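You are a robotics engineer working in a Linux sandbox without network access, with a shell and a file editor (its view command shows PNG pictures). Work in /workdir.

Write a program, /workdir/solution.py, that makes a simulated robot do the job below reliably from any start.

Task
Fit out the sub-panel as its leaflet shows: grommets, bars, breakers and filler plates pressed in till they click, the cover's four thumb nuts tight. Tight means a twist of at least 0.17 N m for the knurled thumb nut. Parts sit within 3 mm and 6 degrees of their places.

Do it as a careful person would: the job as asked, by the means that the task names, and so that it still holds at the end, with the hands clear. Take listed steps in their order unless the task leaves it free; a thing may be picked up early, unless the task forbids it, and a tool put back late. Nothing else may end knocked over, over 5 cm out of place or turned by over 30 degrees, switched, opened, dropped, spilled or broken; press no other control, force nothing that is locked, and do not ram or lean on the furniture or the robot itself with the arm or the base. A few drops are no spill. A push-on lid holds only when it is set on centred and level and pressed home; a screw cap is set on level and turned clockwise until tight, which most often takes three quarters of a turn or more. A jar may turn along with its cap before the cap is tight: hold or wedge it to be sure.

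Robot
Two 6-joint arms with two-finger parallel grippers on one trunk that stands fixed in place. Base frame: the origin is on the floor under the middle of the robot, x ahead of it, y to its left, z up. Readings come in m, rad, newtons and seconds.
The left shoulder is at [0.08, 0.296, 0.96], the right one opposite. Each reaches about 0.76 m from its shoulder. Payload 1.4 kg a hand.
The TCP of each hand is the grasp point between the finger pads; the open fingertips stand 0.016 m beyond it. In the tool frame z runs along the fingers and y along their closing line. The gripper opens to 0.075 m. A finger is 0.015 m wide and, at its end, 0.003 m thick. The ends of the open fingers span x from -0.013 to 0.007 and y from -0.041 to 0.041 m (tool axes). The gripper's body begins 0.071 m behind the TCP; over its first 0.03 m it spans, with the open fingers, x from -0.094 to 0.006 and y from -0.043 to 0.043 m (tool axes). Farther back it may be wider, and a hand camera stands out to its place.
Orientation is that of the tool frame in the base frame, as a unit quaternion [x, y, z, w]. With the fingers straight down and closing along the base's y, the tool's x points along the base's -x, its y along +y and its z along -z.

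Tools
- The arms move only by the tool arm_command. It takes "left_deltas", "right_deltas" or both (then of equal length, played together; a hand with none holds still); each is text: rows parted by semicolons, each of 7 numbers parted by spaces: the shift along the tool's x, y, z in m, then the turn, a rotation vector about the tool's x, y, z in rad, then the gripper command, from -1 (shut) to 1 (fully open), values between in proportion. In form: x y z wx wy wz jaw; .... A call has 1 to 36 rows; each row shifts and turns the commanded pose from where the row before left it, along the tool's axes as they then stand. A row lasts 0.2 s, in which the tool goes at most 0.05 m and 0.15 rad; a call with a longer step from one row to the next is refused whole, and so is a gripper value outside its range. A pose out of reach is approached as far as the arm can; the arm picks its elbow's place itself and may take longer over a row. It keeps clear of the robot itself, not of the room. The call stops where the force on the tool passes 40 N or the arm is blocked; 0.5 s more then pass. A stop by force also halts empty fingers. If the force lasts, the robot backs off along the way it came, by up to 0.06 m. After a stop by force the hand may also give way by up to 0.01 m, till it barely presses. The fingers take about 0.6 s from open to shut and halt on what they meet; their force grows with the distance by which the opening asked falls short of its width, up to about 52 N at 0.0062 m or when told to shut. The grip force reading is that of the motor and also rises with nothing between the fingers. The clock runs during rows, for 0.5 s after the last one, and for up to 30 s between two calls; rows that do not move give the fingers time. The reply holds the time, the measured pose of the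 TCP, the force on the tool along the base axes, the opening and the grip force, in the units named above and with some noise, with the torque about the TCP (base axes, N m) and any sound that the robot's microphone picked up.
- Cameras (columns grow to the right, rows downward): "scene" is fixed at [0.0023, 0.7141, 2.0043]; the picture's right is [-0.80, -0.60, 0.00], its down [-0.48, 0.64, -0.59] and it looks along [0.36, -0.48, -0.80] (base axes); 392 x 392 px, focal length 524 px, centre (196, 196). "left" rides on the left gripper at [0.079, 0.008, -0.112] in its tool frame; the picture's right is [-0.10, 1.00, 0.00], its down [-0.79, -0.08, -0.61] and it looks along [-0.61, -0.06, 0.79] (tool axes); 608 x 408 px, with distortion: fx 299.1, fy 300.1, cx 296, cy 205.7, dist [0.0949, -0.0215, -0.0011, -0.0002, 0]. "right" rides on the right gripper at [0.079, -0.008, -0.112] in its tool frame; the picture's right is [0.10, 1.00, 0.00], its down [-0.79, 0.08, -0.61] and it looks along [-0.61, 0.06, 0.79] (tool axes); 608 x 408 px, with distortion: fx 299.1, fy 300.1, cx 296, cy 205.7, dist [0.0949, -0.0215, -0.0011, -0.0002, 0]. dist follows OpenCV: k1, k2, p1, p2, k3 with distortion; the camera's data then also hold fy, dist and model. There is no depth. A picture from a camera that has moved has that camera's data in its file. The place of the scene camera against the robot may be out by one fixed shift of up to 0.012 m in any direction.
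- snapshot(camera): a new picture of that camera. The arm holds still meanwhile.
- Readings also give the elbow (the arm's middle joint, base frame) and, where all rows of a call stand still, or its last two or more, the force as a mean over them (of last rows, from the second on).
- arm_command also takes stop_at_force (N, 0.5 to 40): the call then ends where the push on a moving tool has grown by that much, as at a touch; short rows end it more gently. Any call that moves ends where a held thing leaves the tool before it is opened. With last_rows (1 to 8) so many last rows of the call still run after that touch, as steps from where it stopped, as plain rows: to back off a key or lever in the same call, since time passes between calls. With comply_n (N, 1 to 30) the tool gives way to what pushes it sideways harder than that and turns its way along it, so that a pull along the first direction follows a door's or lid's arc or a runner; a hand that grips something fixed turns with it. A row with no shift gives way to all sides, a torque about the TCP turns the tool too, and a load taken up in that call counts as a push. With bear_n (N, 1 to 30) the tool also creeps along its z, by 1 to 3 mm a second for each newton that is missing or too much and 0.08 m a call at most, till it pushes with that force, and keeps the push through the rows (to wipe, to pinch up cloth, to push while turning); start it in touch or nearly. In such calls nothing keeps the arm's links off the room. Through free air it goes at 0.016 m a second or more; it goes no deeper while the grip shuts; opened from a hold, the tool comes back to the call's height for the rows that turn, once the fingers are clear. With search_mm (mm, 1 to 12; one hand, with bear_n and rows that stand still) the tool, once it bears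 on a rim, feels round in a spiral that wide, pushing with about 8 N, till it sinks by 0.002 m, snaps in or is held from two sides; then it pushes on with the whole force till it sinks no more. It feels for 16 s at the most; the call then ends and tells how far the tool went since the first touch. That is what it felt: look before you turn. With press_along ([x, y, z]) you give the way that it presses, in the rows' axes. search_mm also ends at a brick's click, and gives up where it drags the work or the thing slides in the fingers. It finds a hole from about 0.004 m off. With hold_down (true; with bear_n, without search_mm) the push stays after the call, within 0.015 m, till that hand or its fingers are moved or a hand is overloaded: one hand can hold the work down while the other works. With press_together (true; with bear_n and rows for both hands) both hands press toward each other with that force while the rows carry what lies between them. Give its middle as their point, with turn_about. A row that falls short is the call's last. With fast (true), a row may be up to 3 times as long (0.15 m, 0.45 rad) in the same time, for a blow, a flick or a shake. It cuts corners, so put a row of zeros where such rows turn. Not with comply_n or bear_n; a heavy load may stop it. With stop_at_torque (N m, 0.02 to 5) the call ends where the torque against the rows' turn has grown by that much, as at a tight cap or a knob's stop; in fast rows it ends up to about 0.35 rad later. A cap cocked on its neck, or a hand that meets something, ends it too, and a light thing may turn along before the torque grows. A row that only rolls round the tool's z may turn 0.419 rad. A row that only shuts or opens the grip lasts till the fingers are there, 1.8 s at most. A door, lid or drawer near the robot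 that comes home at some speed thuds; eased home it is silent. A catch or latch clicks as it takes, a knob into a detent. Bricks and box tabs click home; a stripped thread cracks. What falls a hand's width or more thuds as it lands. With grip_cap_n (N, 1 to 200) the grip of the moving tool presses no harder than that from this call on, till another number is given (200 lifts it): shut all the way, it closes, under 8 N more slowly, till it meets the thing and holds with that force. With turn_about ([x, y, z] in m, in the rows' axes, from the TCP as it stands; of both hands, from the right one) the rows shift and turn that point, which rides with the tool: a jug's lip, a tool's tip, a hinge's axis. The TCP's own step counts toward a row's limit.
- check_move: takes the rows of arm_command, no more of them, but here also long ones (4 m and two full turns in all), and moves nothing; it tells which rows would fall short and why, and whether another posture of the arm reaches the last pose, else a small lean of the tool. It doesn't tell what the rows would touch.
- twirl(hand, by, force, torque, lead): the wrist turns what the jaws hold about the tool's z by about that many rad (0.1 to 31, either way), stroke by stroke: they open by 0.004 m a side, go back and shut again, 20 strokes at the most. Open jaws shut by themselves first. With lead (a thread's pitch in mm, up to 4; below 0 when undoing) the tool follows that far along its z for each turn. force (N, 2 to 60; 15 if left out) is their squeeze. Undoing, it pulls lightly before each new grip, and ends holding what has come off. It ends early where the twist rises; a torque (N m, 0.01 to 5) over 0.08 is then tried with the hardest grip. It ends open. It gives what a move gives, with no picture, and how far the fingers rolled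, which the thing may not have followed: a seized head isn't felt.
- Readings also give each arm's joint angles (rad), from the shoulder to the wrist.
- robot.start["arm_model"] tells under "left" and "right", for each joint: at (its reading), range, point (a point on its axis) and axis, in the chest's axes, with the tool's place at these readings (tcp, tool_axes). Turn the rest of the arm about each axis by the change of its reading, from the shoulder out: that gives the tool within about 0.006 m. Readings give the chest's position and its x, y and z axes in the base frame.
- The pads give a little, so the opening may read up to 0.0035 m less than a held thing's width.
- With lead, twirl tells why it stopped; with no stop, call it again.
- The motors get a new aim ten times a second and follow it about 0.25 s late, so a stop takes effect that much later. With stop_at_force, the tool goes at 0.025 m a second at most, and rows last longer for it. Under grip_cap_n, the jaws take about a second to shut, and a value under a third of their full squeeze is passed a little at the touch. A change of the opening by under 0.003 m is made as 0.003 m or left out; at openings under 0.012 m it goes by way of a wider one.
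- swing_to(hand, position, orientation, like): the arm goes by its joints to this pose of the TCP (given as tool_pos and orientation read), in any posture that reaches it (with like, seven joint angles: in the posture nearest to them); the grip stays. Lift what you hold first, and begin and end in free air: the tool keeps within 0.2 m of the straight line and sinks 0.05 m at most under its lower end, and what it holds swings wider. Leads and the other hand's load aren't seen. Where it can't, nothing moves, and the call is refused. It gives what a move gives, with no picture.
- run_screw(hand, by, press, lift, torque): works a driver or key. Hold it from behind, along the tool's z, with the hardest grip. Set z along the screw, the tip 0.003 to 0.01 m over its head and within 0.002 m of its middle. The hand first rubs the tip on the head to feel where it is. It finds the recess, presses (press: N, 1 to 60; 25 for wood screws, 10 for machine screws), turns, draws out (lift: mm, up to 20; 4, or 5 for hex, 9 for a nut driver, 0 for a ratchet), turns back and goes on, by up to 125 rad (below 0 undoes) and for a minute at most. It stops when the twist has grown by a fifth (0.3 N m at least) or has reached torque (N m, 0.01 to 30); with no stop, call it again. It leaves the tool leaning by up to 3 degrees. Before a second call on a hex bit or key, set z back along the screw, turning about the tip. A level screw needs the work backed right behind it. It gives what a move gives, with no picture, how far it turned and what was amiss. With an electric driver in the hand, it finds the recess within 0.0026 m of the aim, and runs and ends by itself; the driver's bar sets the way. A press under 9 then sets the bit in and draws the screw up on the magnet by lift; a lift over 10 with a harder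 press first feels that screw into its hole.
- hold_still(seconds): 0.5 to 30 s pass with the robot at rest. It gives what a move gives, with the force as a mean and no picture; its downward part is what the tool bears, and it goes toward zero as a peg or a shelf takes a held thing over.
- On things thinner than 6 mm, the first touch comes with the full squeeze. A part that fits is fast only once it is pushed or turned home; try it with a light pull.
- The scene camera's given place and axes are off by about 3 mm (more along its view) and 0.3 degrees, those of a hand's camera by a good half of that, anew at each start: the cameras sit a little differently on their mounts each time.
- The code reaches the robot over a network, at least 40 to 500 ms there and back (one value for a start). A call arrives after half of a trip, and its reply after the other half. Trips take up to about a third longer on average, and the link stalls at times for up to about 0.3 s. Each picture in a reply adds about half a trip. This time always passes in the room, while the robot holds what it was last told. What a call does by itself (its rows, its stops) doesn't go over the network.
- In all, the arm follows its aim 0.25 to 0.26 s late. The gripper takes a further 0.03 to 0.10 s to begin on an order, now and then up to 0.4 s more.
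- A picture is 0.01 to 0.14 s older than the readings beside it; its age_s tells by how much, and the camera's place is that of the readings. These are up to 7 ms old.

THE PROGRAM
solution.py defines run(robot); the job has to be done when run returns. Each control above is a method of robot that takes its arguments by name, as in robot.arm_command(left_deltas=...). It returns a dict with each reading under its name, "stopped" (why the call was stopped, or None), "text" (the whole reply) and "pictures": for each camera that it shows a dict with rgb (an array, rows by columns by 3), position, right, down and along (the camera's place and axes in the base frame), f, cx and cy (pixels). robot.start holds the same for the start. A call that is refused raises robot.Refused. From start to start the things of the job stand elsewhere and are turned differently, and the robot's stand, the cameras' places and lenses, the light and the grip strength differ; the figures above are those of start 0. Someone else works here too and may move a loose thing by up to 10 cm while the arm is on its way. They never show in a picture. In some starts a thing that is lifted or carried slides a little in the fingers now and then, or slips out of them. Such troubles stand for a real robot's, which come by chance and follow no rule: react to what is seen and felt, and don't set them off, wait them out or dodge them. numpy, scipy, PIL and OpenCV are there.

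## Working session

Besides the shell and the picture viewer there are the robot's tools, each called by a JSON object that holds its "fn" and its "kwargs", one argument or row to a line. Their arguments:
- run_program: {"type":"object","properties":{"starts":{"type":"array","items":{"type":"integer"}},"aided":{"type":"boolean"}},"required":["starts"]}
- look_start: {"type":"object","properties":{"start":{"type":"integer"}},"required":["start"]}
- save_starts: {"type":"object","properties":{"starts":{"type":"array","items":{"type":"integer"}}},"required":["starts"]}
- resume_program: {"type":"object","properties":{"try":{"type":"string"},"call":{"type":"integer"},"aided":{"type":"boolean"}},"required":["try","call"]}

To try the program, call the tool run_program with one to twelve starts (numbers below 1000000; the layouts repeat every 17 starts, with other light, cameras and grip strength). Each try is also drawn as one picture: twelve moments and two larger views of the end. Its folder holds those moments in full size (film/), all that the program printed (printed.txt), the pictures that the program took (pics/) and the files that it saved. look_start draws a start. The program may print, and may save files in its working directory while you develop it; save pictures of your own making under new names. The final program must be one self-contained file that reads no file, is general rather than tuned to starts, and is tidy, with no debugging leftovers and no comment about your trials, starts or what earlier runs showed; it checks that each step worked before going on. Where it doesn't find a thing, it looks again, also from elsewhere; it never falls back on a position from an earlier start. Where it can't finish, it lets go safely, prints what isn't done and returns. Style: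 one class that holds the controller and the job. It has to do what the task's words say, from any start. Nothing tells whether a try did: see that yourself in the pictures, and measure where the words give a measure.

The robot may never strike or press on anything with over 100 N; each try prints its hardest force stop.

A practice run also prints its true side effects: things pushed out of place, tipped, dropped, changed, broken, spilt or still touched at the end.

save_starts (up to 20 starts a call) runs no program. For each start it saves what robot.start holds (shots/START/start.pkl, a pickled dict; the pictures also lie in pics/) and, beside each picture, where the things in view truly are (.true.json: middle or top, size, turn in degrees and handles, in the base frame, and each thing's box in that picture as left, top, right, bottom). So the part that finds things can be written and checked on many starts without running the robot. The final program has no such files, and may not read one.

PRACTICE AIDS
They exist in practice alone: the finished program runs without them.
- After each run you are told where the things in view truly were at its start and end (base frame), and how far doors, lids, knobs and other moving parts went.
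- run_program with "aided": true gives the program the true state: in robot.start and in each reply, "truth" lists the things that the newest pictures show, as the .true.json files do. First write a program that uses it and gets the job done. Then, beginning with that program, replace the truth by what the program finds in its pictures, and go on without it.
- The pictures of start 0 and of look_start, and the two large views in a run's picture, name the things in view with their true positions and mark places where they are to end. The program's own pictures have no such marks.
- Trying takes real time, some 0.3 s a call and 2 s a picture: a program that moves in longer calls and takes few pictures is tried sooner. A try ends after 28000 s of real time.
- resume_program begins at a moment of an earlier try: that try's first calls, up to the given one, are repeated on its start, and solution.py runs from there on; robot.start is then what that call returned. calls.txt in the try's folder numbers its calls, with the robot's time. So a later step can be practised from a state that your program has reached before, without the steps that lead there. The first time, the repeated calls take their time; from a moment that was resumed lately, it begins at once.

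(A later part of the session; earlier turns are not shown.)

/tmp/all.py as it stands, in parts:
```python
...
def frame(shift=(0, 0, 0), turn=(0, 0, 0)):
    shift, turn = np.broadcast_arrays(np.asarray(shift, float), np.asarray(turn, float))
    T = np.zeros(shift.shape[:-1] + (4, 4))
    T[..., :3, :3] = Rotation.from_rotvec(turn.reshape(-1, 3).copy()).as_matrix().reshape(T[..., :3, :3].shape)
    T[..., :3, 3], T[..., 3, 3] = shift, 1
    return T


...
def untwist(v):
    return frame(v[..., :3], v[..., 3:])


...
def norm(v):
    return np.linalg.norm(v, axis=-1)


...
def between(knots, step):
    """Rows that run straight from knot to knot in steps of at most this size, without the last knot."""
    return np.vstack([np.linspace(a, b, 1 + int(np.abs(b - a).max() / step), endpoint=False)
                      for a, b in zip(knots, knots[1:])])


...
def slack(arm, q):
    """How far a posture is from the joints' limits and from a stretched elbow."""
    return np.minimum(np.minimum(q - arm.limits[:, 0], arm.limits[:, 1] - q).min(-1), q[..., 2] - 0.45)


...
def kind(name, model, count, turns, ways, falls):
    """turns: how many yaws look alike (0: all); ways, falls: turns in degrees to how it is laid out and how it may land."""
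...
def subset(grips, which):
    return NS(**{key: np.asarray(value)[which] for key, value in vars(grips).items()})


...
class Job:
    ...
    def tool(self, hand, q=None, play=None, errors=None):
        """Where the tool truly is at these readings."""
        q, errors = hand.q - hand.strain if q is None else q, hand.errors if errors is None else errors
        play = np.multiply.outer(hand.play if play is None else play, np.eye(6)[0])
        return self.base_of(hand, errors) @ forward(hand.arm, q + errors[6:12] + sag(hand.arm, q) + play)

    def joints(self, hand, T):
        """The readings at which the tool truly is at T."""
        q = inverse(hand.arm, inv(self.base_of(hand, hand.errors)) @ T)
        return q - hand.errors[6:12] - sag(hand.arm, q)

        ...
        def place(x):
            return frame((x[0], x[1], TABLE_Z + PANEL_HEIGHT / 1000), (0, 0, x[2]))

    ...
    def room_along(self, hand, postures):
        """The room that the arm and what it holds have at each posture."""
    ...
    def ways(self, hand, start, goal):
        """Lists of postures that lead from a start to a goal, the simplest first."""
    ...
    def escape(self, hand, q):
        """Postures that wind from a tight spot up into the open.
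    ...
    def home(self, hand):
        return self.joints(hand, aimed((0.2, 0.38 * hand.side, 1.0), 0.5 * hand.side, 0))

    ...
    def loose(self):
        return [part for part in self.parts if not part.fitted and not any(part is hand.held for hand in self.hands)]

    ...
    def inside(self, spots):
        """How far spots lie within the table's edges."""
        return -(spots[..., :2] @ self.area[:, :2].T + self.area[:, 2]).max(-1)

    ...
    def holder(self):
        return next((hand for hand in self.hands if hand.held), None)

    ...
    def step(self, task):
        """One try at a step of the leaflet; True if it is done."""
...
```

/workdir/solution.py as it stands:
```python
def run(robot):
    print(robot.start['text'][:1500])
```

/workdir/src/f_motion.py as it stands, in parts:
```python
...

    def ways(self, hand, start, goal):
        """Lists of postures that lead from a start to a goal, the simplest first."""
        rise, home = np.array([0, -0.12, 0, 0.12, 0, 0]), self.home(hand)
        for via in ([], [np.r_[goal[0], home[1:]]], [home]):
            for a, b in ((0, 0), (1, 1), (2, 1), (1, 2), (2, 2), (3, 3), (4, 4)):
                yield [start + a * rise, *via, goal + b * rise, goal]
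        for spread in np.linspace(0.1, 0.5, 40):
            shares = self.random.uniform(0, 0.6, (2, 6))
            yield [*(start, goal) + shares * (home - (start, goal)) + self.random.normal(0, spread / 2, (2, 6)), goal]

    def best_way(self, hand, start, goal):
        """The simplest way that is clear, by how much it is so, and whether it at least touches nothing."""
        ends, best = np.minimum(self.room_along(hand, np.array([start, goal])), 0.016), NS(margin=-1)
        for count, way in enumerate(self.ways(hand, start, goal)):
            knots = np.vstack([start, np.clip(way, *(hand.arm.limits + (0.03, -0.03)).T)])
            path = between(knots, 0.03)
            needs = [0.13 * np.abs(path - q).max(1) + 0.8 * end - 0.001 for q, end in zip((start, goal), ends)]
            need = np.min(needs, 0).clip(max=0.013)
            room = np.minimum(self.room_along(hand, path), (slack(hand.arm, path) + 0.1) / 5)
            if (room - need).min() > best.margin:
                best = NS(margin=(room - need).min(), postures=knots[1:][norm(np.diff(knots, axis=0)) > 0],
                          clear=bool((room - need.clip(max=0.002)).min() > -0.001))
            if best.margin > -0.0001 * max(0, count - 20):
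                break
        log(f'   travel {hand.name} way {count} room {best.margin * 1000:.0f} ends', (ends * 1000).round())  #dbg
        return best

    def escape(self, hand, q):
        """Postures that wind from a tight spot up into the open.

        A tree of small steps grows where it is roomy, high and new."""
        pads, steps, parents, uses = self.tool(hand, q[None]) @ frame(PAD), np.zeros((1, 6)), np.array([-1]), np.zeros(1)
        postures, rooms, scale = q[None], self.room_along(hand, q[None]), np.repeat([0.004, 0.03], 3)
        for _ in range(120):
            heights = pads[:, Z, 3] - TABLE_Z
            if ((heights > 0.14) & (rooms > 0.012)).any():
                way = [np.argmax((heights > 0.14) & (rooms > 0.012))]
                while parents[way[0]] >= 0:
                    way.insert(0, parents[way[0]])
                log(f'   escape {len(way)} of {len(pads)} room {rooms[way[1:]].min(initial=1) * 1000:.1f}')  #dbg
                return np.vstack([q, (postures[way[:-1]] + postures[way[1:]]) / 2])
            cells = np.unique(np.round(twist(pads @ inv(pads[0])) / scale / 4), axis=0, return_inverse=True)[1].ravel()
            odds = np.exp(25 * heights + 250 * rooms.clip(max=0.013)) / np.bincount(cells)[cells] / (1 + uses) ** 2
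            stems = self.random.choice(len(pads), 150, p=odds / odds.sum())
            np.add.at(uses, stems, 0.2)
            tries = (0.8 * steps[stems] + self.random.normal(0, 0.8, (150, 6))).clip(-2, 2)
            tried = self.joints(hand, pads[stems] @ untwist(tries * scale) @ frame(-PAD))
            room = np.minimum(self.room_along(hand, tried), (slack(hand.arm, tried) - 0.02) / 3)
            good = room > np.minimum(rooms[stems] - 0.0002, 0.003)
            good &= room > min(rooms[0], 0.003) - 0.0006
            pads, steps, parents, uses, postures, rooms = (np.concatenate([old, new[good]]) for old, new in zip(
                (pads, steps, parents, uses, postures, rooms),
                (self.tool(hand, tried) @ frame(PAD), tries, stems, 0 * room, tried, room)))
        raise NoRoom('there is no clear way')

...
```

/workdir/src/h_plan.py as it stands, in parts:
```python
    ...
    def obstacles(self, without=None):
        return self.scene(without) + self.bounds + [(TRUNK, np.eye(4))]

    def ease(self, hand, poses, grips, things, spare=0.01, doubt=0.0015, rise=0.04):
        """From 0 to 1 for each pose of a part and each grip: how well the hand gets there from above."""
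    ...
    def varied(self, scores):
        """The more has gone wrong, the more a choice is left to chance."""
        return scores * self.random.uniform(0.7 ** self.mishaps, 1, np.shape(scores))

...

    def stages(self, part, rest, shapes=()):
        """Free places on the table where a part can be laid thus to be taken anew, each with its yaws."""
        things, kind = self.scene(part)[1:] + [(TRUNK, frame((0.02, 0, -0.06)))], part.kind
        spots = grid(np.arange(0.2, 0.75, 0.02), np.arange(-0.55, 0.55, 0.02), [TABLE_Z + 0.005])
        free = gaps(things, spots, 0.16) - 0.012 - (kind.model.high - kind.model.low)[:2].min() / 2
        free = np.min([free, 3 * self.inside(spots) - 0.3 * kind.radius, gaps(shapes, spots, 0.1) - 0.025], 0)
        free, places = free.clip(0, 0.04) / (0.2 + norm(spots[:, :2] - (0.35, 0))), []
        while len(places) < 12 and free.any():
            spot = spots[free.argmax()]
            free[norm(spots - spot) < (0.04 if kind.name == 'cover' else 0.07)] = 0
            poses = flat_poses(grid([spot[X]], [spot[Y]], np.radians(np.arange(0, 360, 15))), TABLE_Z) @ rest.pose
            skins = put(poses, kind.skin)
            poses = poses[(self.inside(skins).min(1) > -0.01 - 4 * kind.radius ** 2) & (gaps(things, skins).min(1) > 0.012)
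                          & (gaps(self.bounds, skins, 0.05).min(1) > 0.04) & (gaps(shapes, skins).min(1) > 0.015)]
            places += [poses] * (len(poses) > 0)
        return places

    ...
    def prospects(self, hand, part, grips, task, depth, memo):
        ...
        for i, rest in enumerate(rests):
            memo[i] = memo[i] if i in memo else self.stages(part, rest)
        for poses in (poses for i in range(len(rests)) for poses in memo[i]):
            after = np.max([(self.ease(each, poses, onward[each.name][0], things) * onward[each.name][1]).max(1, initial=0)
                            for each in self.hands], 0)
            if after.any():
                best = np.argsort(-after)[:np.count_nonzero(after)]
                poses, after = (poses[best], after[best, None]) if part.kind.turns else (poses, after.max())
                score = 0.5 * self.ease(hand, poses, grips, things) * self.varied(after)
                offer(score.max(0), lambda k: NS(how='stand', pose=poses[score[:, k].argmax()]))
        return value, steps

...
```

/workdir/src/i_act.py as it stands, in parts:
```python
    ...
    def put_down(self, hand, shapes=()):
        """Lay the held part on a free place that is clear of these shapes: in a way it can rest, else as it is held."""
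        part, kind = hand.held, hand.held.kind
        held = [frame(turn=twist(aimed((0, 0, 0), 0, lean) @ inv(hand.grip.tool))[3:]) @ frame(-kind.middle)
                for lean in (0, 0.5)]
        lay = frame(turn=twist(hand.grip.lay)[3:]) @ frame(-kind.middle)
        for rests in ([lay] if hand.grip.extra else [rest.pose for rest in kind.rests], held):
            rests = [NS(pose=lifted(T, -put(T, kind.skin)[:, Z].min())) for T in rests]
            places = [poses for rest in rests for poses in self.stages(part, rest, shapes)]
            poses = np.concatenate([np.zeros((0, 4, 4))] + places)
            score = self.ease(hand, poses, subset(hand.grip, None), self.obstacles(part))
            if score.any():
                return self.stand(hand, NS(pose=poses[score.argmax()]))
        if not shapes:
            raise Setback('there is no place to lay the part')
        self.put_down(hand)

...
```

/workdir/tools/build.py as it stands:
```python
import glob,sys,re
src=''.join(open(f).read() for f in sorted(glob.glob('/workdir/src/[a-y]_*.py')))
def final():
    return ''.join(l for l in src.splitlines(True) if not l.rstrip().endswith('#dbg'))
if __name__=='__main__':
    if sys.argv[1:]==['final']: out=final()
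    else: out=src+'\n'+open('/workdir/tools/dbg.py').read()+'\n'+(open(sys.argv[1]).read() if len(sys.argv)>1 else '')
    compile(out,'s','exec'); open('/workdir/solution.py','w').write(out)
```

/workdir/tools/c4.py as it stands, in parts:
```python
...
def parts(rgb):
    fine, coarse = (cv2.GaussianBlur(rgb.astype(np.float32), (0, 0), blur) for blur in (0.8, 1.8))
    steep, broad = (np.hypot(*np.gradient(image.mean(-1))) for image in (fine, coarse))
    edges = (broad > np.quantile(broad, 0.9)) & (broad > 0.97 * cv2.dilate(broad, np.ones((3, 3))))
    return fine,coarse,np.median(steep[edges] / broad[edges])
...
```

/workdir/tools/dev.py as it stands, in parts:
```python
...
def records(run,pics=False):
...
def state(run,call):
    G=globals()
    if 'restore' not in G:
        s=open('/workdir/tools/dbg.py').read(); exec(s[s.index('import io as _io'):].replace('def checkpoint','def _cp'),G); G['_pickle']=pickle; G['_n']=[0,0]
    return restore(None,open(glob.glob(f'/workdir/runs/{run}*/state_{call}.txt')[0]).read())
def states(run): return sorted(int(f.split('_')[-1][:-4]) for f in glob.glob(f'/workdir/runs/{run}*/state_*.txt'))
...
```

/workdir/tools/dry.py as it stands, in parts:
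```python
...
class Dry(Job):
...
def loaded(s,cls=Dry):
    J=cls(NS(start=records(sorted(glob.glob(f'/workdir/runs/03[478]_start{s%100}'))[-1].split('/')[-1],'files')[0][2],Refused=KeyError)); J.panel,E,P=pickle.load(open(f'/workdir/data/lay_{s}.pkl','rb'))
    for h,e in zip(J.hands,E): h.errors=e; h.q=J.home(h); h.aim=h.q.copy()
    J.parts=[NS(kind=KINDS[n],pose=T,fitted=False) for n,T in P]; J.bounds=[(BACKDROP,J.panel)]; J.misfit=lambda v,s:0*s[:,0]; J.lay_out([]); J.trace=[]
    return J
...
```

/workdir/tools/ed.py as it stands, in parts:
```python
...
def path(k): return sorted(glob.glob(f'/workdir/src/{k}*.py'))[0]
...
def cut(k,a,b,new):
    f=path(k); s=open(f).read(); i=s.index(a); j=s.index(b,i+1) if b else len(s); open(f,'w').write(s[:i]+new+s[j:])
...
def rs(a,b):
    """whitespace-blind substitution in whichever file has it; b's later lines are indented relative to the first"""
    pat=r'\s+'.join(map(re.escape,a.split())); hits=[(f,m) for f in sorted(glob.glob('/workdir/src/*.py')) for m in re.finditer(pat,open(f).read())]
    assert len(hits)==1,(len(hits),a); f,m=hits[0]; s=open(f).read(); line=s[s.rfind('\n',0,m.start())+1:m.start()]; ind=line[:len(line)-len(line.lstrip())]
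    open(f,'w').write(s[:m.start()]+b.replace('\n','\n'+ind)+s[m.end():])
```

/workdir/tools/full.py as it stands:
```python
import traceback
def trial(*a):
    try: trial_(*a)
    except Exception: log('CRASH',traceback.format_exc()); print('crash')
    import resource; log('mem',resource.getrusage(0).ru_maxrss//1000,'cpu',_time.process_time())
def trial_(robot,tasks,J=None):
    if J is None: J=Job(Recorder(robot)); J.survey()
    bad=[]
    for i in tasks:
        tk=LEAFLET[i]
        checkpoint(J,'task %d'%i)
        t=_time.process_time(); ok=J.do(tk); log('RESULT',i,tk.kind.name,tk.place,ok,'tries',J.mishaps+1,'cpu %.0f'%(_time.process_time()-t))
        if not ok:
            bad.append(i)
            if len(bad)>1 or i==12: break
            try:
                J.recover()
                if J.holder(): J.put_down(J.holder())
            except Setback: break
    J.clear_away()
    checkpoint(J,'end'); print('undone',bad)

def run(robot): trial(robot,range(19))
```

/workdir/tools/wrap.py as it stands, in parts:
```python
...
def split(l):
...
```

```bash
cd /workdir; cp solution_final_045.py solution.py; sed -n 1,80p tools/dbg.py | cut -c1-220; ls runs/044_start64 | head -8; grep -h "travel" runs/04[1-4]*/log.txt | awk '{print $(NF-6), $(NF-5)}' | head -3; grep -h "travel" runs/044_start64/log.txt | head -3
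```

```text
import pickle as _pickle, time as _time
np.set_printoptions(suppress=True,linewidth=200)
_out=None; _rec=None; _n=[0,0.0]
def log(*a):
    global _out
    _out=_out or open('log.txt','w'); print('[%d %.0f]'%tuple(_n),*a,file=_out,flush=True)
class Recorder:
    def __init__(s,robot):
        s.r=robot; s.Refused=robot.Refused; s.start=robot.start; s.f=open('rec.pkl','wb'); s.keep('start',{},robot.start)
    def keep(s,name,k,r):
        _pickle.dump((name,k,{a:({c:{x:y for x,y in p.items() if x!='rgb'} for c,p in b.items()} if a=='pictures' else b) for a,b in r.items()}),s.f); s.f.flush()
        _n[1]=r.get('time',_n[1])
    def __getattr__(s,name):
        def call(**k):
            if _n[1]>6000: raise SystemError('out of time')
            r=getattr(s.r,name)(**k); _n[0]+=1; s.keep(name,k,r); return r
        return call
_views=[]
def keep(J,view,tag):
    name=lambda p:p.kind.name
    _pickle.dump(dict(call=_n[0],tag=tag,hand=view.hand.name,pose=view.pose,f=view.f,centre=view.centre,rgb=cv2.imencode('.png',view.rgb)[1],valid=np.packbits(view.valid),whole=np.packbits(view.whole),panel=J.panel,
        parts=[(name(p),p.pose) for p in J.parts],mount=J.camera_mount(view.hand),hands=[(h.name,J.tool(h),h.width,[i for i,p in enumerate(J.parts) if p is h.held]) for h in J.hands]),open('views.pkl','ab'))
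    log('   view',len(_views),tag); _views.append(0)
import io as _io, base64 as _b64, zlib as _zlib
def _statics():
    out={}
    for n,k in KINDS.items():
        out['k'+n]=k
        for i,r in enumerate(k.rests): out['r%d'%i+n]=r
    for i,t in enumerate(LEAFLET): out['t%d'%i]=t
    return out
def checkpoint(J,tag=''):
    ids={id(v):k for k,v in _statics().items()}
    class P(_pickle.Pickler):
        def persistent_id(s,o): return ids.get(id(o))
    b=_io.BytesIO(); P(b).dump({k:v for k,v in vars(J).items() if k not in('robot','reading','views','troubles')})
    open(f'state_{_n[0]}.txt','w').write(_b64.b64encode(_zlib.compress(b.getvalue())).decode()); log('CHECKPOINT',_n[0],tag)
def restore(robot,blob,n=0):
    S=_statics()
    class U(_pickle.Unpickler):
        def persistent_load(s,k): return S[k]
    J=Job.__new__(Job); vars(J).update(U(_io.BytesIO(_zlib.decompress(_b64.b64decode(blob)))).load()); J.robot=robot; J.troubles=(Setback,robot.Refused) if robot else (Setback,); J.reading=robot.start if robot else None;
    return J
def _caller():
    import sys
    n=sys._getframe(2).f_code.co_name
    return dict(hunt='close',pick='held',hand_over='offer',stand='stood',sight_seat='hover',lay_cover='laid',wind='nut').get(n,n)
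calls.txt
film
film.png
log.txt
pics
printed.txt
rec.pkl
solution.py
way 0
way 0
way 0
[24 51]    travel right way 0 room 6 ends [16. 16.]
[26 66]    travel right way 0 room 6 ends [16. 16.]
[28 71]    travel right way 0 room 6 ends [16. 16.]
```

```bash
cd /workdir; tools/r <<'EOF'
import glob,os
tot=np.zeros(8)
for d in sorted(glob.glob('/workdir/runs/04[1-4]_*')):
    run=os.path.basename(d)
    if not os.path.exists(d+'/rec.pkl') or not states(run): continue
    try: J=state(run,states(run)[0])
    except Exception as e: print(run,'nostate',e); continue
    R=records(run); acc=np.zeros(8); worst=[]
    for i in range(1,len(R)):
        name,k,r=R[i]; prev=R[i-1][2]
        if name!='arm_command': continue
        h='left' if 'left_deltas' in k else 'right'
        rows=np.array([[float(x) for x in row.split()] for row in k[h+'_deltas'].split(';')])
        if h+'_width' not in prev or not(rows[0,6]==-1 and prev[h+'_width']>0.004 and prev[h+'_grip_force']>20): continue
        T=tcp(prev,h); P=[T[:3,3]]
        for row in rows: T=T@untwist(row[:6]); P.append(T[:3,3])
        P=np.array(P); L=norm(np.diff(P,axis=0)); ins=J.inside(P); m=ins[1:]
        if L.sum()<0.02: continue
        ex=m<min(ins[0],ins[-1],0.09)-0.015
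        inp=(np.abs(put(inv(J.panel),P[1:])[:,:2])<(0.165,0.105)).all(1)
        acc+=[L.sum(),L[m<0.08].sum(),L[m<0.04].sum(),L[m<0].sum(),L[ex].sum(),L[inp].sum(),(L*(P[1:,2]-TABLE_Z)).sum(),L[P[1:,2]>TABLE_Z+0.25].sum()]
        if L[ex].sum()>0.05: worst.append((i,round(float(ins[0]),2),round(float(m.min()),2),round(float(ins[-1]),2)))
    tot+=acc; acc[6]/=acc[0]
    print(run,acc.round(2),worst[:5])
print(tot/tot[0])
EOF
```

```text
041_start34 [18.92  2.41  1.1   0.04  0.   16.5   0.1   0.04] []
041_start37 [6.91 0.3  0.16 0.   0.   5.79 0.07 0.  ] []
041_start40 [6.06 1.15 0.15 0.   0.   4.13 0.07 0.09] []
041_start42 [8.27 0.86 0.3  0.22 0.02 6.67 0.08 0.11] []
041_start43 [17.52  1.36  0.68  0.24  0.   15.29  0.09  0.  ] []
041_start45 [20.9   1.99  0.17  0.    0.38 19.11  0.07  0.  ] []
041_start47 [14.96  0.84  0.37  0.    0.   13.17  0.07  0.  ] []
041_start48 [9.84 0.51 0.03 0.   0.1  8.41 0.07 0.  ] []
042_start51 [36.73  4.67  2.01  0.45  0.82 30.8   0.07  1.25] [(137, 0.11, -0.09, 0.1), (229, 0.11, -0.1, 0.02), (1207, 0.06, 0.0, 0.2)]
042_start54 [19.7   1.16  0.5   0.09  0.05 17.2   0.1   0.12] [(298, 0.17, -0.03, 0.01)]
042_start55 [20.96  0.49  0.09  0.    0.   19.61  0.09  0.  ] []
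042_start57 [22.09  0.78  0.08  0.    0.1  20.52  0.06  0.  ] [(390, 0.07, 0.04, 0.07)]
042_start58 [17.53  2.58  0.5   0.    0.08 15.06  0.1   0.63] [(119, 0.09, 0.06, 0.09)]
042_start59 [11.93  0.58  0.04  0.    0.   10.73  0.08  0.  ] []
042_start60 [16.14  1.59  0.85  0.14  0.21 13.4   0.09  0.09] [(212, 0.04, -0.07, 0.18)]
042_start65 [18.57  1.31  0.8   0.51  0.14 13.46  0.09  0.33] []
043_start53 [7.31 0.89 0.57 0.07 0.24 5.87 0.12 0.59] [(613, 0.19, -0.01, 0.03), (892, 0.2, 0.0, 0.05)]
043_start56 [7.76 1.24 0.67 0.14 0.   5.57 0.11 0.19] []
043_start61 [16.64  0.51  0.16  0.    0.   15.37  0.08  0.08] []
043_start62 [14.85  0.64  0.14  0.    0.05 13.09  0.09  0.  ] []
043_start63 [54.88  2.29  1.22  0.1   0.19 51.46  0.11  0.66] [(558, 0.11, -0.02, 0.04)]
043_start68 [21.85  2.13  1.12  0.19  0.   17.76  0.09  0.04] []
043_start71 [19.02  1.67  0.88  0.21  0.38 15.88  0.11  1.06] [(238, 0.12, -0.04, 0.01), (341, 0.13, -0.03, 0.12), (788, 0.17, -0.0, 0.03)]
043_start77 [16.63  1.78  0.88  0.41  0.21 14.03  0.09  0.16] [(196, 0.05, -0.11, -0.01)]
044_start46 [27.95  3.22  2.1   1.28  0.21 21.99  0.15  2.45] [(1743, -0.04, -0.09, 0.16), (1895, -0.03, -0.08, 0.04)]
044_start49 [14.01  1.06  0.13  0.    0.04 11.96  0.09  0.07] []
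044_start50 [16.43  1.23  0.32  0.    0.25 14.56  0.07  0.  ] [(244, 0.1, 0.07, 0.1)]
044_start64 [16.33  0.77  0.44  0.    0.   14.37  0.08  0.  ] []
044_start74 [11.67  0.55  0.33  0.    0.   10.59  0.08  0.  ] []
044_start76 [15.92  0.95  0.03  0.    0.   13.82  0.08  0.  ] []
044_start82 [12.89  0.6   0.14  0.    0.08 10.57  0.09  0.  ] []
044_start88 [9.97 1.64 0.9  0.26 0.32 6.67 0.14 1.04] [(48, 0.12, -0.04, 0.1), (842, 0.06, 0.0, 0.02)]
[1.         0.07943571 0.0324326  0.00789836 0.0070021  0.8589499  0.09138033 0.01632215]
```

```bash
cd /workdir; cat tools/dry.py | cut -c1-260; cat par 2>/dev/null || cat tools/par; grep -h "travel" runs/04[2-4]*/log.txt | awk '{for(i=1;i<=NF;i++) if($i=="way") print $(i+1)}' | sort -n | uniq -c | awk '{printf "%s:%s ",$2,$1}'
```

```text
from dev import *
import resource
import dev; vars(dev)['seek']=lambda *a,**k:NS(score=0,count=0,T=np.eye(4))
class Dry(Job):
    def note(s,t): s.trace.append(t)
    def send(s,hand,aims,**o):
        aims=np.array(aims); sl=slack(hand.arm,aims)
        hand.aim=aims[-1].copy(); hand.q=hand.aim.copy()
        if not hand.held: hand.width=(hand.jaw+1)/2*FULL_OPENING
        s.carry()
    def move(s,hand,postures,step=0.04,free=True,**o):
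        k=np.vstack([hand.q,postures]); path=np.vstack([np.linspace(a,b,2+int(np.abs(b-a).max()/0.05)) for a,b in zip(k,k[1:])])
        who=[f.f_code.co_name for f in (sys._getframe(i) for i in range(1,5))]
        if who[0]=='travel':
            r=s.room_along(hand,path).min()
            if r<0.002: s.note('[%s room %.0f]'%(who[1],r*1000))
        sl=slack(hand.arm,path).min()
        if sl<-0.02: s.note('[%s/%s slack %.2f]'%(who[1],who[2],sl))
        s.send(hand,[k[-1]])
    def settle(s,hand,T,*a,**k): hand.q=s.joints(hand,T); hand.aim=hand.q.copy(); s.carry(); return 0
    def look(s,hand,tag=''): s.carry(); return NS(pose=s.tool(hand)@s.camera_mount(hand))
    def review(s,*a): return True
    def identify(s,*a): return False
    def read_paints(s,*a): return None
    def recheck(s,*a): return 1
    def seen_pose(s,view,thing,pose,*a): return pose
    def search(s,*a,**k): pass
    def fit_held(s,view,hand): return True
    def check_ends(s,*a): pass
    def take(s,hand,part,grip):
        s.reach(hand,part.pose@grip.tool)
        hand.held,hand.grip=part,NS(**vars(grip),seen=False,lay=part.pose); hand.width=grip.width; hand.jaw=-1; r=s.random.normal(size=3)
        hand.grip.tool=grip.tool@frame(PAD)@frame((r[0]*0.001,0,r[1]*0.001),(0,r[2]*0.02,0))@frame(-PAD); s.carry(); return True
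    def pick(s,plan): s.note('%s%02d%s'%(plan.hand.name[0],getattr(plan,'value',0)*99,'~' if plan.grip.extra else '')); Job.pick(s,plan)
    def forget(s,part): pass
    def push(s,plan): s.note('<%s %s%s %.2f %s>'%(plan.part.kind.name[-4:],plan.hand.name[0],' stick' if plan.pick else int(plan.width*1000),plan.value,(plan.shift[:2]*1000).round())); Job.push(s,plan)
    def hand_over(s,hand,step): s.note('h'); Job.hand_over(s,hand,step)
    def stand(s,hand,step): s.note('s'); Job.stand(s,hand,step)
    def put_down(s,*a): s.note('P'); Job.put_down(s,*a)
    def push_home(s,hand,seat):
        T=s.hover(hand,seat); s.slide(hand,T); s.leave(hand,s.panel@seat,0.005); return True
    lay_cover=push_home
    def start_nut(s,hand,seat): return s.push_home(hand,seat)
    def wind(s,nut):
        a=s.best_arc(nut); s.note('a%d/%.0f'%(len(a.tools)*3,np.degrees(np.arccos(-a.tools[0,Z,Z])))); s.rest(s.other(a.hand)); a.hand.jaw=0
        s.travel(a.hand,s.joints(a.hand,lifted(a.tools[0],0.04))); return True
def loaded(s,cls=Dry):
    J=cls(NS(start=records(sorted(glob.glob(f'/workdir/runs/03[478]_start{s%100}'))[-1].split('/')[-1],'files')[0][2],Refused=KeyError)); J.panel,E,P=pickle.load(open(f'/workdir/data/lay_{s}.pkl','rb'))
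    for h,e in zip(J.hands,E): h.errors=e; h.q=J.home(h); h.aim=h.q.copy()
    J.parts=[NS(kind=KINDS[n],pose=T,fitted=False) for n,T in P]; J.bounds=[(BACKDROP,J.panel)]; J.misfit=lambda v,s:0*s[:,0]; J.lay_out([]); J.trace=[]
    return J
def dry(s,tasks=range(19)):
    J=loaded(s); line=[]; t=time.process_time()
    for i,tk in enumerate(LEAFLET):
        J.trace=[]; c=[p for p in J.loose() if p.kind is tk.kind]
        if not c: J.parts.append(NS(kind=tk.kind,pose=J.panel@tk.seat,fitted=True)); line.append('%d:--'%i); continue
        try:
            if i not in tasks: raise StopIteration
            J.step(tk)
        except (Setback,StopIteration) as e:
            c=[J.holder().held] if J.holder() else c
            if i in tasks: J.note('FAIL(%s %s)'%(str(e)[:12],[put(p.pose,p.kind.middle).round(2)[:2].tolist() for p in c]))
            c[0].pose,c[0].fitted=J.panel@tk.seat,True
            for h in J.hands: h.held=None; h.q=J.home(h); h.aim=h.q.copy()
        if i in tasks: line.append('%d:%s'%(i,''.join(J.trace)))
    print(s,'%.0fs %dMB'%(time.process_time()-t,resource.getrusage(0).ru_maxrss//1000),*line,flush=True)
if __name__=='__main__':
    for s in eval(sys.argv[1]): dry(s,eval(sys.argv[2]) if len(sys.argv)>2 else range(19))
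#!/bin/bash
# par script listA listB [args]
export OMP_NUM_THREADS=1 OPENBLAS_NUM_THREADS=1; cd /workdir/tools
timeout ${TO:-560} python3 -u $1 "$2" $4 $5 > /tmp/a.txt 2>&1 & timeout ${TO:-560} python3 -u $1 "$3" $4 $5 > /tmp/b.txt 2>&1; wait; cat /tmp/a.txt /tmp/b.txt
0:4611 1:528 2:151 3:15 4:39 5:24 6:4 7:51 8:3 14:17 17:2 21:51 22:36 23:31 24:19 25:12 26:9 27:13 28:6 29:7 30:5 31:6 32:3 33:4 35:2 36:7 37:5 38:2 39:4 40:5 41:6 42:1 43:2 44:2 45:1 46:3 47:1 48:1 50:1 51:1 52:1 53:1 55:2 59:2 60:16 
```

```bash
cd /workdir; ls data | grep lay_ | tr '\n' ' '; cat > tools/d12.py <<'EOF'
import dry
from dry import *
class Risk(Dry):
    def move(s,hand,postures,step=0.04,free=True,**o):
        if hand.held and hand.held.kind.name!='cover':
            k=np.vstack([hand.q,postures]); path=between(k,0.02)
            P=put(s.tool(hand,path)@inv(hand.grip.tool),hand.held.kind.middle); L=norm(np.diff(P,axis=0)); ins=s.inside(P)[1:]
            h=(P[1:,2]-TABLE_Z)
            w=np.exp(-ins.clip(0)/(0.015+0.15*h)); who=[sys._getframe(i).f_code.co_name for i in range(1,5)]
            s.acc+=[L.sum(),(L*w).sum(),(L*h).sum()]
            if (L*w).sum()>0.08: s.big.append('%s/%s %s %.2f (%.2f %.2f %.2f)'%(who[1],who[2],hand.held.kind.name[:6],(L*w).sum(),ins[0],ins.min(),ins[-1]))
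        Dry.move(s,hand,postures,step,free,**o)
def risk(s):
    J=loaded(s,Risk); J.acc=np.zeros(3); J.big=[]; t=time.process_time(); fails=[]
    for i,tk in enumerate(LEAFLET):
        J.trace=[]; c=[p for p in J.loose() if p.kind is tk.kind]
        if not c: J.parts.append(NS(kind=tk.kind,pose=J.panel@tk.seat,fitted=True)); continue
        try: J.step(tk)
        except Setback as e:
            c=[J.holder().held] if J.holder() else c; fails.append((i,str(e)[:20]))
            c[0].pose,c[0].fitted=J.panel@tk.seat,True
            for h in J.hands: h.held=None; h.q=J.home(h); h.aim=h.q.copy()
        fails+=[x for x in J.trace if 'room' in x]
    print(s,'%.0fs'%(time.process_time()-t),'len %.1f risk %.2f h %.2f'%(J.acc[0],J.acc[1],J.acc[2]/J.acc[0]),fails,J.big,flush=True)
for s in eval(sys.argv[1]): risk(s)
EOF
ls par tools/par 2>/dev/null
```

```text
lay_123.pkl lay_129.pkl lay_131.pkl lay_132.pkl lay_133.pkl lay_135.pkl lay_136.pkl lay_139.pkl lay_17.pkl lay_18.pkl lay_19.pkl lay_20.pkl lay_21.pkl lay_22.pkl lay_23.pkl lay_231.pkl lay_24.pkl lay_25.pkl lay_26.pkl lay_27.pkl lay_28.pkl lay_29.pkl lay_30.pkl lay_31.pkl lay_32.pkl lay_33.pkl tools/par
```

```bash
cd /workdir/tools; TO=570 ./par d12.py "[17,19,21,23,25,27,29,31,33]" "[18,20,22,24,26,28,30,32,131,231]" | cut -c1-520
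```

```text
17 61s len 14.9 risk 1.51 h 0.13 [] ['stand/stand neutra 0.13 (0.05 0.01 0.02)', 'stand/stand ground 0.11 (0.03 0.03 0.04)', 'stand/stand gromme 0.10 (0.03 0.01 0.02)', 'hover/push_home gromme 0.12 (0.02 0.00 0.11)', 'hand_over/hand_over neutra 0.13 (0.02 -0.00 0.06)']
19 20s len 11.9 risk 1.27 h 0.13 [] ['hover/push_home gromme 0.19 (0.06 -0.02 0.10)', 'hand_over/hand_over ground 0.25 (0.16 -0.02 0.05)']
21 31s len 12.4 risk 1.52 h 0.14 [] ['hover/push_home gromme 0.33 (0.09 -0.09 0.10)', 'hover/push_home gromme 0.36 (0.15 -0.10 0.10)', 'hand_over/hand_over neutra 0.21 (0.15 -0.02 0.05)']
23 33s len 13.1 risk 1.06 h 0.15 [] ['hover/push_home gromme 0.11 (0.02 0.01 0.10)', 'hover/push_home gromme 0.21 (0.02 -0.00 0.10)', 'hover/push_home gromme 0.14 (0.04 0.01 0.10)', 'hover/push_home thumb  0.09 (0.02 0.01 0.15)', 'stand/stand filler 0.13 (0.06 0.02 0.05)']
25 27s len 12.8 risk 1.42 h 0.14 [] ['hover/push_home gromme 0.25 (0.04 -0.04 0.10)', 'hover/push_home gromme 0.22 (0.12 -0.04 0.10)', 'hand_over/hand_over 15 A b 0.17 (0.08 -0.00 0.05)']
27 21s len 12.6 risk 1.27 h 0.14 [] ['hover/push_home gromme 0.19 (0.10 -0.02 0.10)', 'stand/stand ground 0.08 (0.12 0.01 0.03)']
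29 37s len 12.4 risk 1.68 h 0.14 [] ['hand_over/hand_over neutra 0.44 (0.07 -0.06 0.04)', 'hand_over/hand_over ground 0.15 (0.06 0.03 0.04)', 'hover/push_home thumb  0.15 (0.10 0.05 0.09)']
31 113s len 17.2 risk 0.77 h 0.14 [] ['hover/push_home gromme 0.08 (0.19 0.03 0.10)', 'reach/push neutra 0.09 (0.14 0.06 0.09)', 'stand/stand neutra 0.17 (0.08 0.05 0.14)', 'stand/stand filler 0.08 (0.06 0.03 0.14)']
33 23s len 11.4 risk 0.45 h 0.14 [] ['hover/push_home thumb  0.13 (0.03 0.02 0.10)']
18 71s len 13.3 risk 1.33 h 0.14 [] ['hand_over/hand_over 15 A b 0.09 (0.10 0.02 0.04)', 'stand/stand filler 0.11 (0.03 0.01 0.02)']
20 25s len 12.3 risk 0.89 h 0.14 [] ['hover/push_home gromme 0.22 (0.09 -0.04 0.10)', 'stand/stand 20 A b 0.15 (0.04 0.04 0.04)', 'hover/push_home 20 A b 0.08 (0.03 0.02 0.17)']
22 32s len 12.3 risk 1.01 h 0.13 [] ['hover/push_home gromme 0.12 (0.01 0.00 0.10)', 'hand_over/hand_over 20 A b 0.08 (0.06 0.04 0.06)']
24 20s len 12.8 risk 1.54 h 0.14 [] ['hover/push_home gromme 0.32 (0.06 -0.07 0.10)', 'hand_over/hand_over 20 A b 0.09 (0.02 0.02 0.06)', 'stand/stand 15 A b 0.08 (0.18 0.02 0.04)', 'hover/push_home thumb  0.24 (0.07 -0.05 0.10)']
26 23s len 11.5 risk 1.23 h 0.13 [] ['hover/push_home gromme 0.31 (0.17 -0.09 0.10)', 'hand_over/hand_over neutra 0.09 (0.07 0.03 0.06)', 'hand_over/hand_over 20 A b 0.16 (0.05 0.04 0.06)', 'hover/push_home filler 0.09 (0.02 0.00 0.17)']
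28 23s len 13.1 risk 1.28 h 0.14 [] ['hover/push_home gromme 0.24 (0.07 -0.03 0.10)', 'stand/stand 15 A b 0.10 (0.03 0.02 0.05)', 'hand_over/hand_over thumb  0.08 (0.14 0.04 0.05)', 'hand_over/hand_over thumb  0.20 (0.06 -0.02 0.06)']
30 22s len 13.1 risk 2.07 h 0.13 [] ['hover/push_home gromme 0.33 (0.03 -0.05 0.11)', 'hover/push_home gromme 0.29 (0.05 -0.06 0.11)', 'hand_over/hand_over neutra 0.11 (0.16 0.02 0.04)', 'hand_over/hand_over ground 0.19 (0.05 -0.00 0.04)', 'hand_over/hand_over 20 A b 0.14 (0.07 0.00 0.04)', 'stand/stand 20 A b 0.13 (0.02 0.01 0.04)', 'stand/stand 20 A b 0.12 (0.04 0.01 0.04)']
32 21s len 11.8 risk 0.65 h 0.14 [] ['hover/push_home gromme 0.10 (0.07 0.02 0.10)', 'hover/push_home gromme 0.19 (0.05 -0.01 0.10)']
131 134s len 16.7 risk 0.73 h 0.14 [] ['hover/push_home gromme 0.08 (0.19 0.03 0.10)', 'stand/stand neutra 0.21 (0.11 0.01 0.02)']
231 28s len 11.2 risk 0.33 h 0.14 [] ['stand/stand filler 0.08 (0.06 0.03 0.14)']
```

```bash
cd /workdir; grep -n "def between" -A8 src/*.py; grep -n "def inverse" -A22 src/a_geom.py; grep -n "def surface" -A12 src/g_find.py; sed -n 1,30p tools/ed.py
```

```text
src/a_geom.py:90:def between(knots, step):
src/a_geom.py-91-    """Rows that run straight from knot to knot in steps of at most this size, without the last knot."""
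src/a_geom.py-92-    return np.vstack([np.linspace(a, b, 1 + int(np.abs(b - a).max() / step), endpoint=False)
src/a_geom.py-93-                      for a, b in zip(knots, knots[1:])])
src/a_geom.py-94-
src/a_geom.py-95-
src/a_geom.py-96-def settle_fit(misses, x, trusted):
src/a_geom.py-97-    """Robust least squares for a nearly linear problem; the first `trusted` misses are never outliers."""
src/a_geom.py-98-    for _ in range(2):
145:def inverse(arm, T):
146-    L, R = arm.links, T[..., :3, :3]
147-    wrist = T[..., :3, 3] - R @ L[6] - L[0]
148-    q0 = np.arctan2(wrist[..., Y], wrist[..., X])
149-    M = about(Z, -q0)[..., :3, :3] @ R
150-    pitch = np.arctan2(M[..., 0, 2], M[..., 2, 2]) % (2 * np.pi)
151-    r = np.hypot(wrist[..., X], wrist[..., Y]) - L[1, X] - L[4, Z] * np.sin(pitch)
152-    h = wrist[..., Z] - L[1, Z] - L[4, Z] * np.cos(pitch)
153-    upper, fore = L[2, Z], np.hypot(L[3, X], L[3, Z])
154-    elbow = np.arccos(((r * r + h * h - upper ** 2 - fore ** 2) / (2 * upper * fore)).clip(-1, 1))
155-    q1 = np.arctan2(r, h) - np.arctan2(fore * np.sin(elbow), upper + fore * np.cos(elbow))
156-    q2 = elbow + np.arctan2(-L[3, X], L[3, Z])
157-    return np.stack([q0, q1, q2, pitch - q1 - q2, -np.arcsin(M[..., 1, 2].clip(-1, 1)),
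158-                     np.arctan2(M[..., 1, 0], M[..., 1, 1])], -1)
159-
160-
161-def slack(arm, q):
162-    """How far a posture is from the joints' limits and from a stretched elbow."""
163-    return np.minimum(np.minimum(q - arm.limits[:, 0], arm.limits[:, 1] - q).min(-1), q[..., 2] - 0.45)
164-
165-
166-def sag(arm, q):
167-    """What the joints give under the arm's weight, unseen by the motors."""
37:    def surface(self, step, margin):
38-        """Spots all over the table, a little above it."""
39-        spots = put(self.panel, grid(np.arange(-0.54 - margin, 0.55 + margin, step),
40-                                     np.arange(-0.24 - margin, 0.2 + margin, step), [0]))
41-        return np.c_[spots[:, :2], self.levels(spots) + 0.012]
42-
43-    @staticmethod
44-    def misfit(views, spots):
45-        """How badly what is known accounts for the pictures at each spot; 0.5 where none shows it."""
46-        total, count = np.full(len(spots), 5e-4), np.full(len(spots), 1e-3)
47-        for view in views:
48-            P = put(inv(view.pose), spots)
49-            u, v = (pixels(view, P) / COARSE + 0.5).clip(0, np.array(view.depth.shape[::-1]) - 1).astype(int).T
import glob
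def path(k): return sorted(glob.glob(f'/workdir/src/{k}*.py'))[0]
def sub(k,a,b,n=1):
    f=path(k); s=open(f).read(); assert a in s,(f,a); open(f,'w').write(s.replace(a,b,n))
def cut(k,a,b,new):
    f=path(k); s=open(f).read(); i=s.index(a); j=s.index(b,i+1) if b else len(s); open(f,'w').write(s[:i]+new+s[j:])
import re
def rs(a,b):
    """whitespace-blind substitution in whichever file has it; b's later lines are indented relative to the first"""
    pat=r'\s+'.join(map(re.escape,a.split())); hits=[(f,m) for f in sorted(glob.glob('/workdir/src/*.py')) for m in re.finditer(pat,open(f).read())]
    assert len(hits)==1,(len(hits),a); f,m=hits[0]; s=open(f).read(); line=s[s.rfind('\n',0,m.start())+1:m.start()]; ind=line[:len(line)-len(line.lstrip())]
    open(f,'w').write(s[:m.start()]+b.replace('\n','\n'+ind)+s[m.end():])
```

```bash
cd /workdir/tools; cat > /tmp/e.py <<'EOF'
from ed import *
cut('f','    def ways(self, hand, start, goal):','    def escape(', '''    def ways(self, hand, start, goal):
        """Lists of postures that lead from a start to a goal, the simplest first."""
        rise, home = np.array([0, -0.12, 0, 0.12, 0, 0]), self.home(hand)
        for via in ([], [np.r_[goal[0], home[1:]]], [home]):
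            for a, b in ((0, 0), (1, 1), (2, 1), (1, 2), (2, 2), (3, 3), (4, 4)):
                yield [start + a * rise, *via, goal + b * rise, goal]
        for spread in np.linspace(0.1, 0.5, 40):
            shares = self.random.uniform(0, 0.6, (2, 6))
            yield [*(start, goal) + shares * (home - (start, goal)) + self.random.normal(0, spread / 2, (2, 6)), goal]

    def load_spots(self, hand, postures):
        return put(self.tool(hand, postures) @ inv(hand.grip.tool), hand.held.kind.middle)

    def straying(self, hand, knots):
        """How much nearer to the table's edge a held part comes along these postures than it has to."""
        if not hand.held:
            return 0
        inside = self.inside(self.load_spots(hand, np.vstack([between(knots, 0.1), knots[-1]])))
        return max(0, (np.linspace(inside[0], inside[-1], len(inside)).clip(max=0.1) - inside).max() - 0.02)

    def straightened(self, hand, knots):
        """Much the same postures, but with the held part over the straight line between its first and last place."""
        path = np.vstack([between(knots, 0.25), knots[-1]])
        spots, run = self.load_spots(hand, path), np.cumsum(norm(np.diff(path, axis=0, prepend=path[:1])))
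        shifts = (spots[0] + np.outer(run / run[-1], spots[-1] - spots[0]) - spots) * (1, 1, 0)
        return np.vstack([path[0], self.joints(hand, frame(shifts) @ self.tool(hand, path))[1:-1], path[-1]])

    def rate_way(self, hand, knots, ends):
        """By how much a way is clear, given the room at its ends, and whether it at least touches nothing."""
        knots = np.vstack([knots[0], np.clip(knots[1:], *(hand.arm.limits + (0.03, -0.03)).T)])
        path = between(knots, 0.03)
        needs = [0.13 * np.abs(path - q).max(1) + 0.8 * end - 0.001 for q, end in zip(knots[[0, -1]], ends)]
        need = np.min(needs, 0).clip(max=0.013)
        room = np.minimum(self.room_along(hand, path), (slack(hand.arm, path) + 0.1) / 5)
        clear = bool((room - need.clip(max=0.002)).min() > -0.001)
        margin = min((room - need).min(), 0.0001) - min(self.straying(hand, knots) / 40, 0.004) - 0.005 * (not clear)
        return NS(margin=margin, postures=knots[1:][norm(np.diff(knots, axis=0)) > 0], clear=clear)

    def best_way(self, hand, start, goal):
        """The simplest way that is clear and keeps a held part over the table."""
        ends, best = np.minimum(self.room_along(hand, np.array([start, goal])), 0.016), NS(margin=-1)
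        for count, way in enumerate(self.ways(hand, start, goal)):
            options = [np.vstack([start, way])]
            if self.straying(hand, options[0]):
                options.append(self.straightened(hand, options[0]))
            best = max([best] + [self.rate_way(hand, knots, ends) for knots in options], key=lambda way: way.margin)
            if best.margin > -0.0001 * max(0, count - 20):
                break
        log(f'   travel {hand.name} way {count} room {best.margin * 1000:.0f} knots {len(best.postures)} ends', (ends * 1000).round())  #dbg
        return best

''')
rs('''    def stages(self, part, rest, shapes=()):''','''def safety(self, poses):
    """A place to lay a part is the better, the farther it is from the table's edges."""
    return np.interp(self.inside(poses[:, None, :3, 3]), (0, 0.09), (0.7, 1))

def stages(self, part, rest, shapes=()):''')
rs('''score = 0.5 * self.ease(hand, poses, grips, things) * self.varied(after)''','''score = 0.5 * self.ease(hand, poses, grips, things) * self.varied(after) * self.safety(poses)''')
rs('''score = self.ease(hand, poses, subset(hand.grip, None), self.obstacles(part))
            if score.any():''','''score = self.ease(hand, poses, subset(hand.grip, None), self.obstacles(part)) * self.safety(poses)
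if score.any():''')
EOF
PYTHONPATH=. python3 /tmp/e.py; cd ..; grep -n "def safety" -B2 -A6 src/h_plan.py; cd tools;  TO=570 ./par d12.py "[17,19,21,23,25,27,29,31,33]" "[18,20,22,24,26,28,30,32,131,231]" | cut -c1-420
```

```text
27-        return -(spots[..., :2] @ self.area[:, :2].T + self.area[:, 2]).max(-1)
28-
29:    def safety(self, poses):
30-        """A place to lay a part is the better, the farther it is from the table's edges."""
31-        return np.interp(self.inside(poses[:, None, :3, 3]), (0, 0.09), (0.7, 1))
32-    
33-    def stages(self, part, rest, shapes=()):
34-        """Free places on the table where a part can be laid thus to be taken anew, each with its yaws."""
35-        things, kind = self.scene(part)[1:] + [(TRUNK, frame((0.02, 0, -0.06)))], part.kind
17 59s len 14.7 risk 0.91 h 0.13 [] ['stand/stand gromme 0.09 (0.02 0.02 0.06)']
19 20s len 10.8 risk 0.53 h 0.13 [] []
21 31s len 11.7 risk 0.62 h 0.14 [] []
23 37s len 13.0 risk 0.79 h 0.15 [] ['hover/push_home gromme 0.09 (0.02 0.01 0.10)', 'hand_over/hand_over 15 A b 0.11 (0.05 0.03 0.19)', 'stand/stand filler 0.10 (0.06 0.05 0.05)']
25 29s len 12.2 risk 0.61 h 0.14 [] []
27 23s len 11.9 risk 0.73 h 0.14 [] ['hand_over/hand_over neutra 0.09 (0.06 0.05 0.05)', 'hand_over/hand_over 20 A b 0.09 (0.06 0.04 0.05)']
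29 35s len 11.1 risk 0.75 h 0.14 [] ['hand_over/hand_over ground 0.10 (0.07 0.05 0.05)']
31 110s len 16.6 risk 0.52 h 0.15 [] []
33 24s len 11.5 risk 0.39 h 0.15 [] ['hover/push_home thumb  0.09 (0.02 0.02 0.16)']
18 68s len 13.0 risk 0.83 h 0.13 [] []
20 28s len 13.0 risk 0.54 h 0.15 [] ['stand/stand 20 A b 0.17 (0.04 -0.02 0.11)']
22 32s len 11.8 risk 0.65 h 0.13 [] []
24 22s len 11.6 risk 0.51 h 0.13 [] []
26 23s len 10.5 risk 0.62 h 0.13 [] ['hand_over/hand_over 20 A b 0.16 (0.05 0.04 0.06)']
28 18s len 11.1 risk 0.57 h 0.13 [] []
30 24s len 11.6 risk 0.77 h 0.13 [] ['hand_over/hand_over ground 0.10 (0.05 0.05 0.05)']
32 21s len 11.2 risk 0.33 h 0.13 [] []
131 114s len 14.2 risk 0.35 h 0.15 [] []
231 26s len 10.8 risk 0.25 h 0.14 [] []
```

```bash
cd /workdir; sed -i 's/[ \t]*$//' src/*.py; python3 tools/build.py final; python3 tools/lint.py; awk 'length>124{print FILENAME": "FNR": "length}' solution.py; python3 tools/build.py tools/full.py
```

```text
unused def __init__
attrs never read []
undefined []
```

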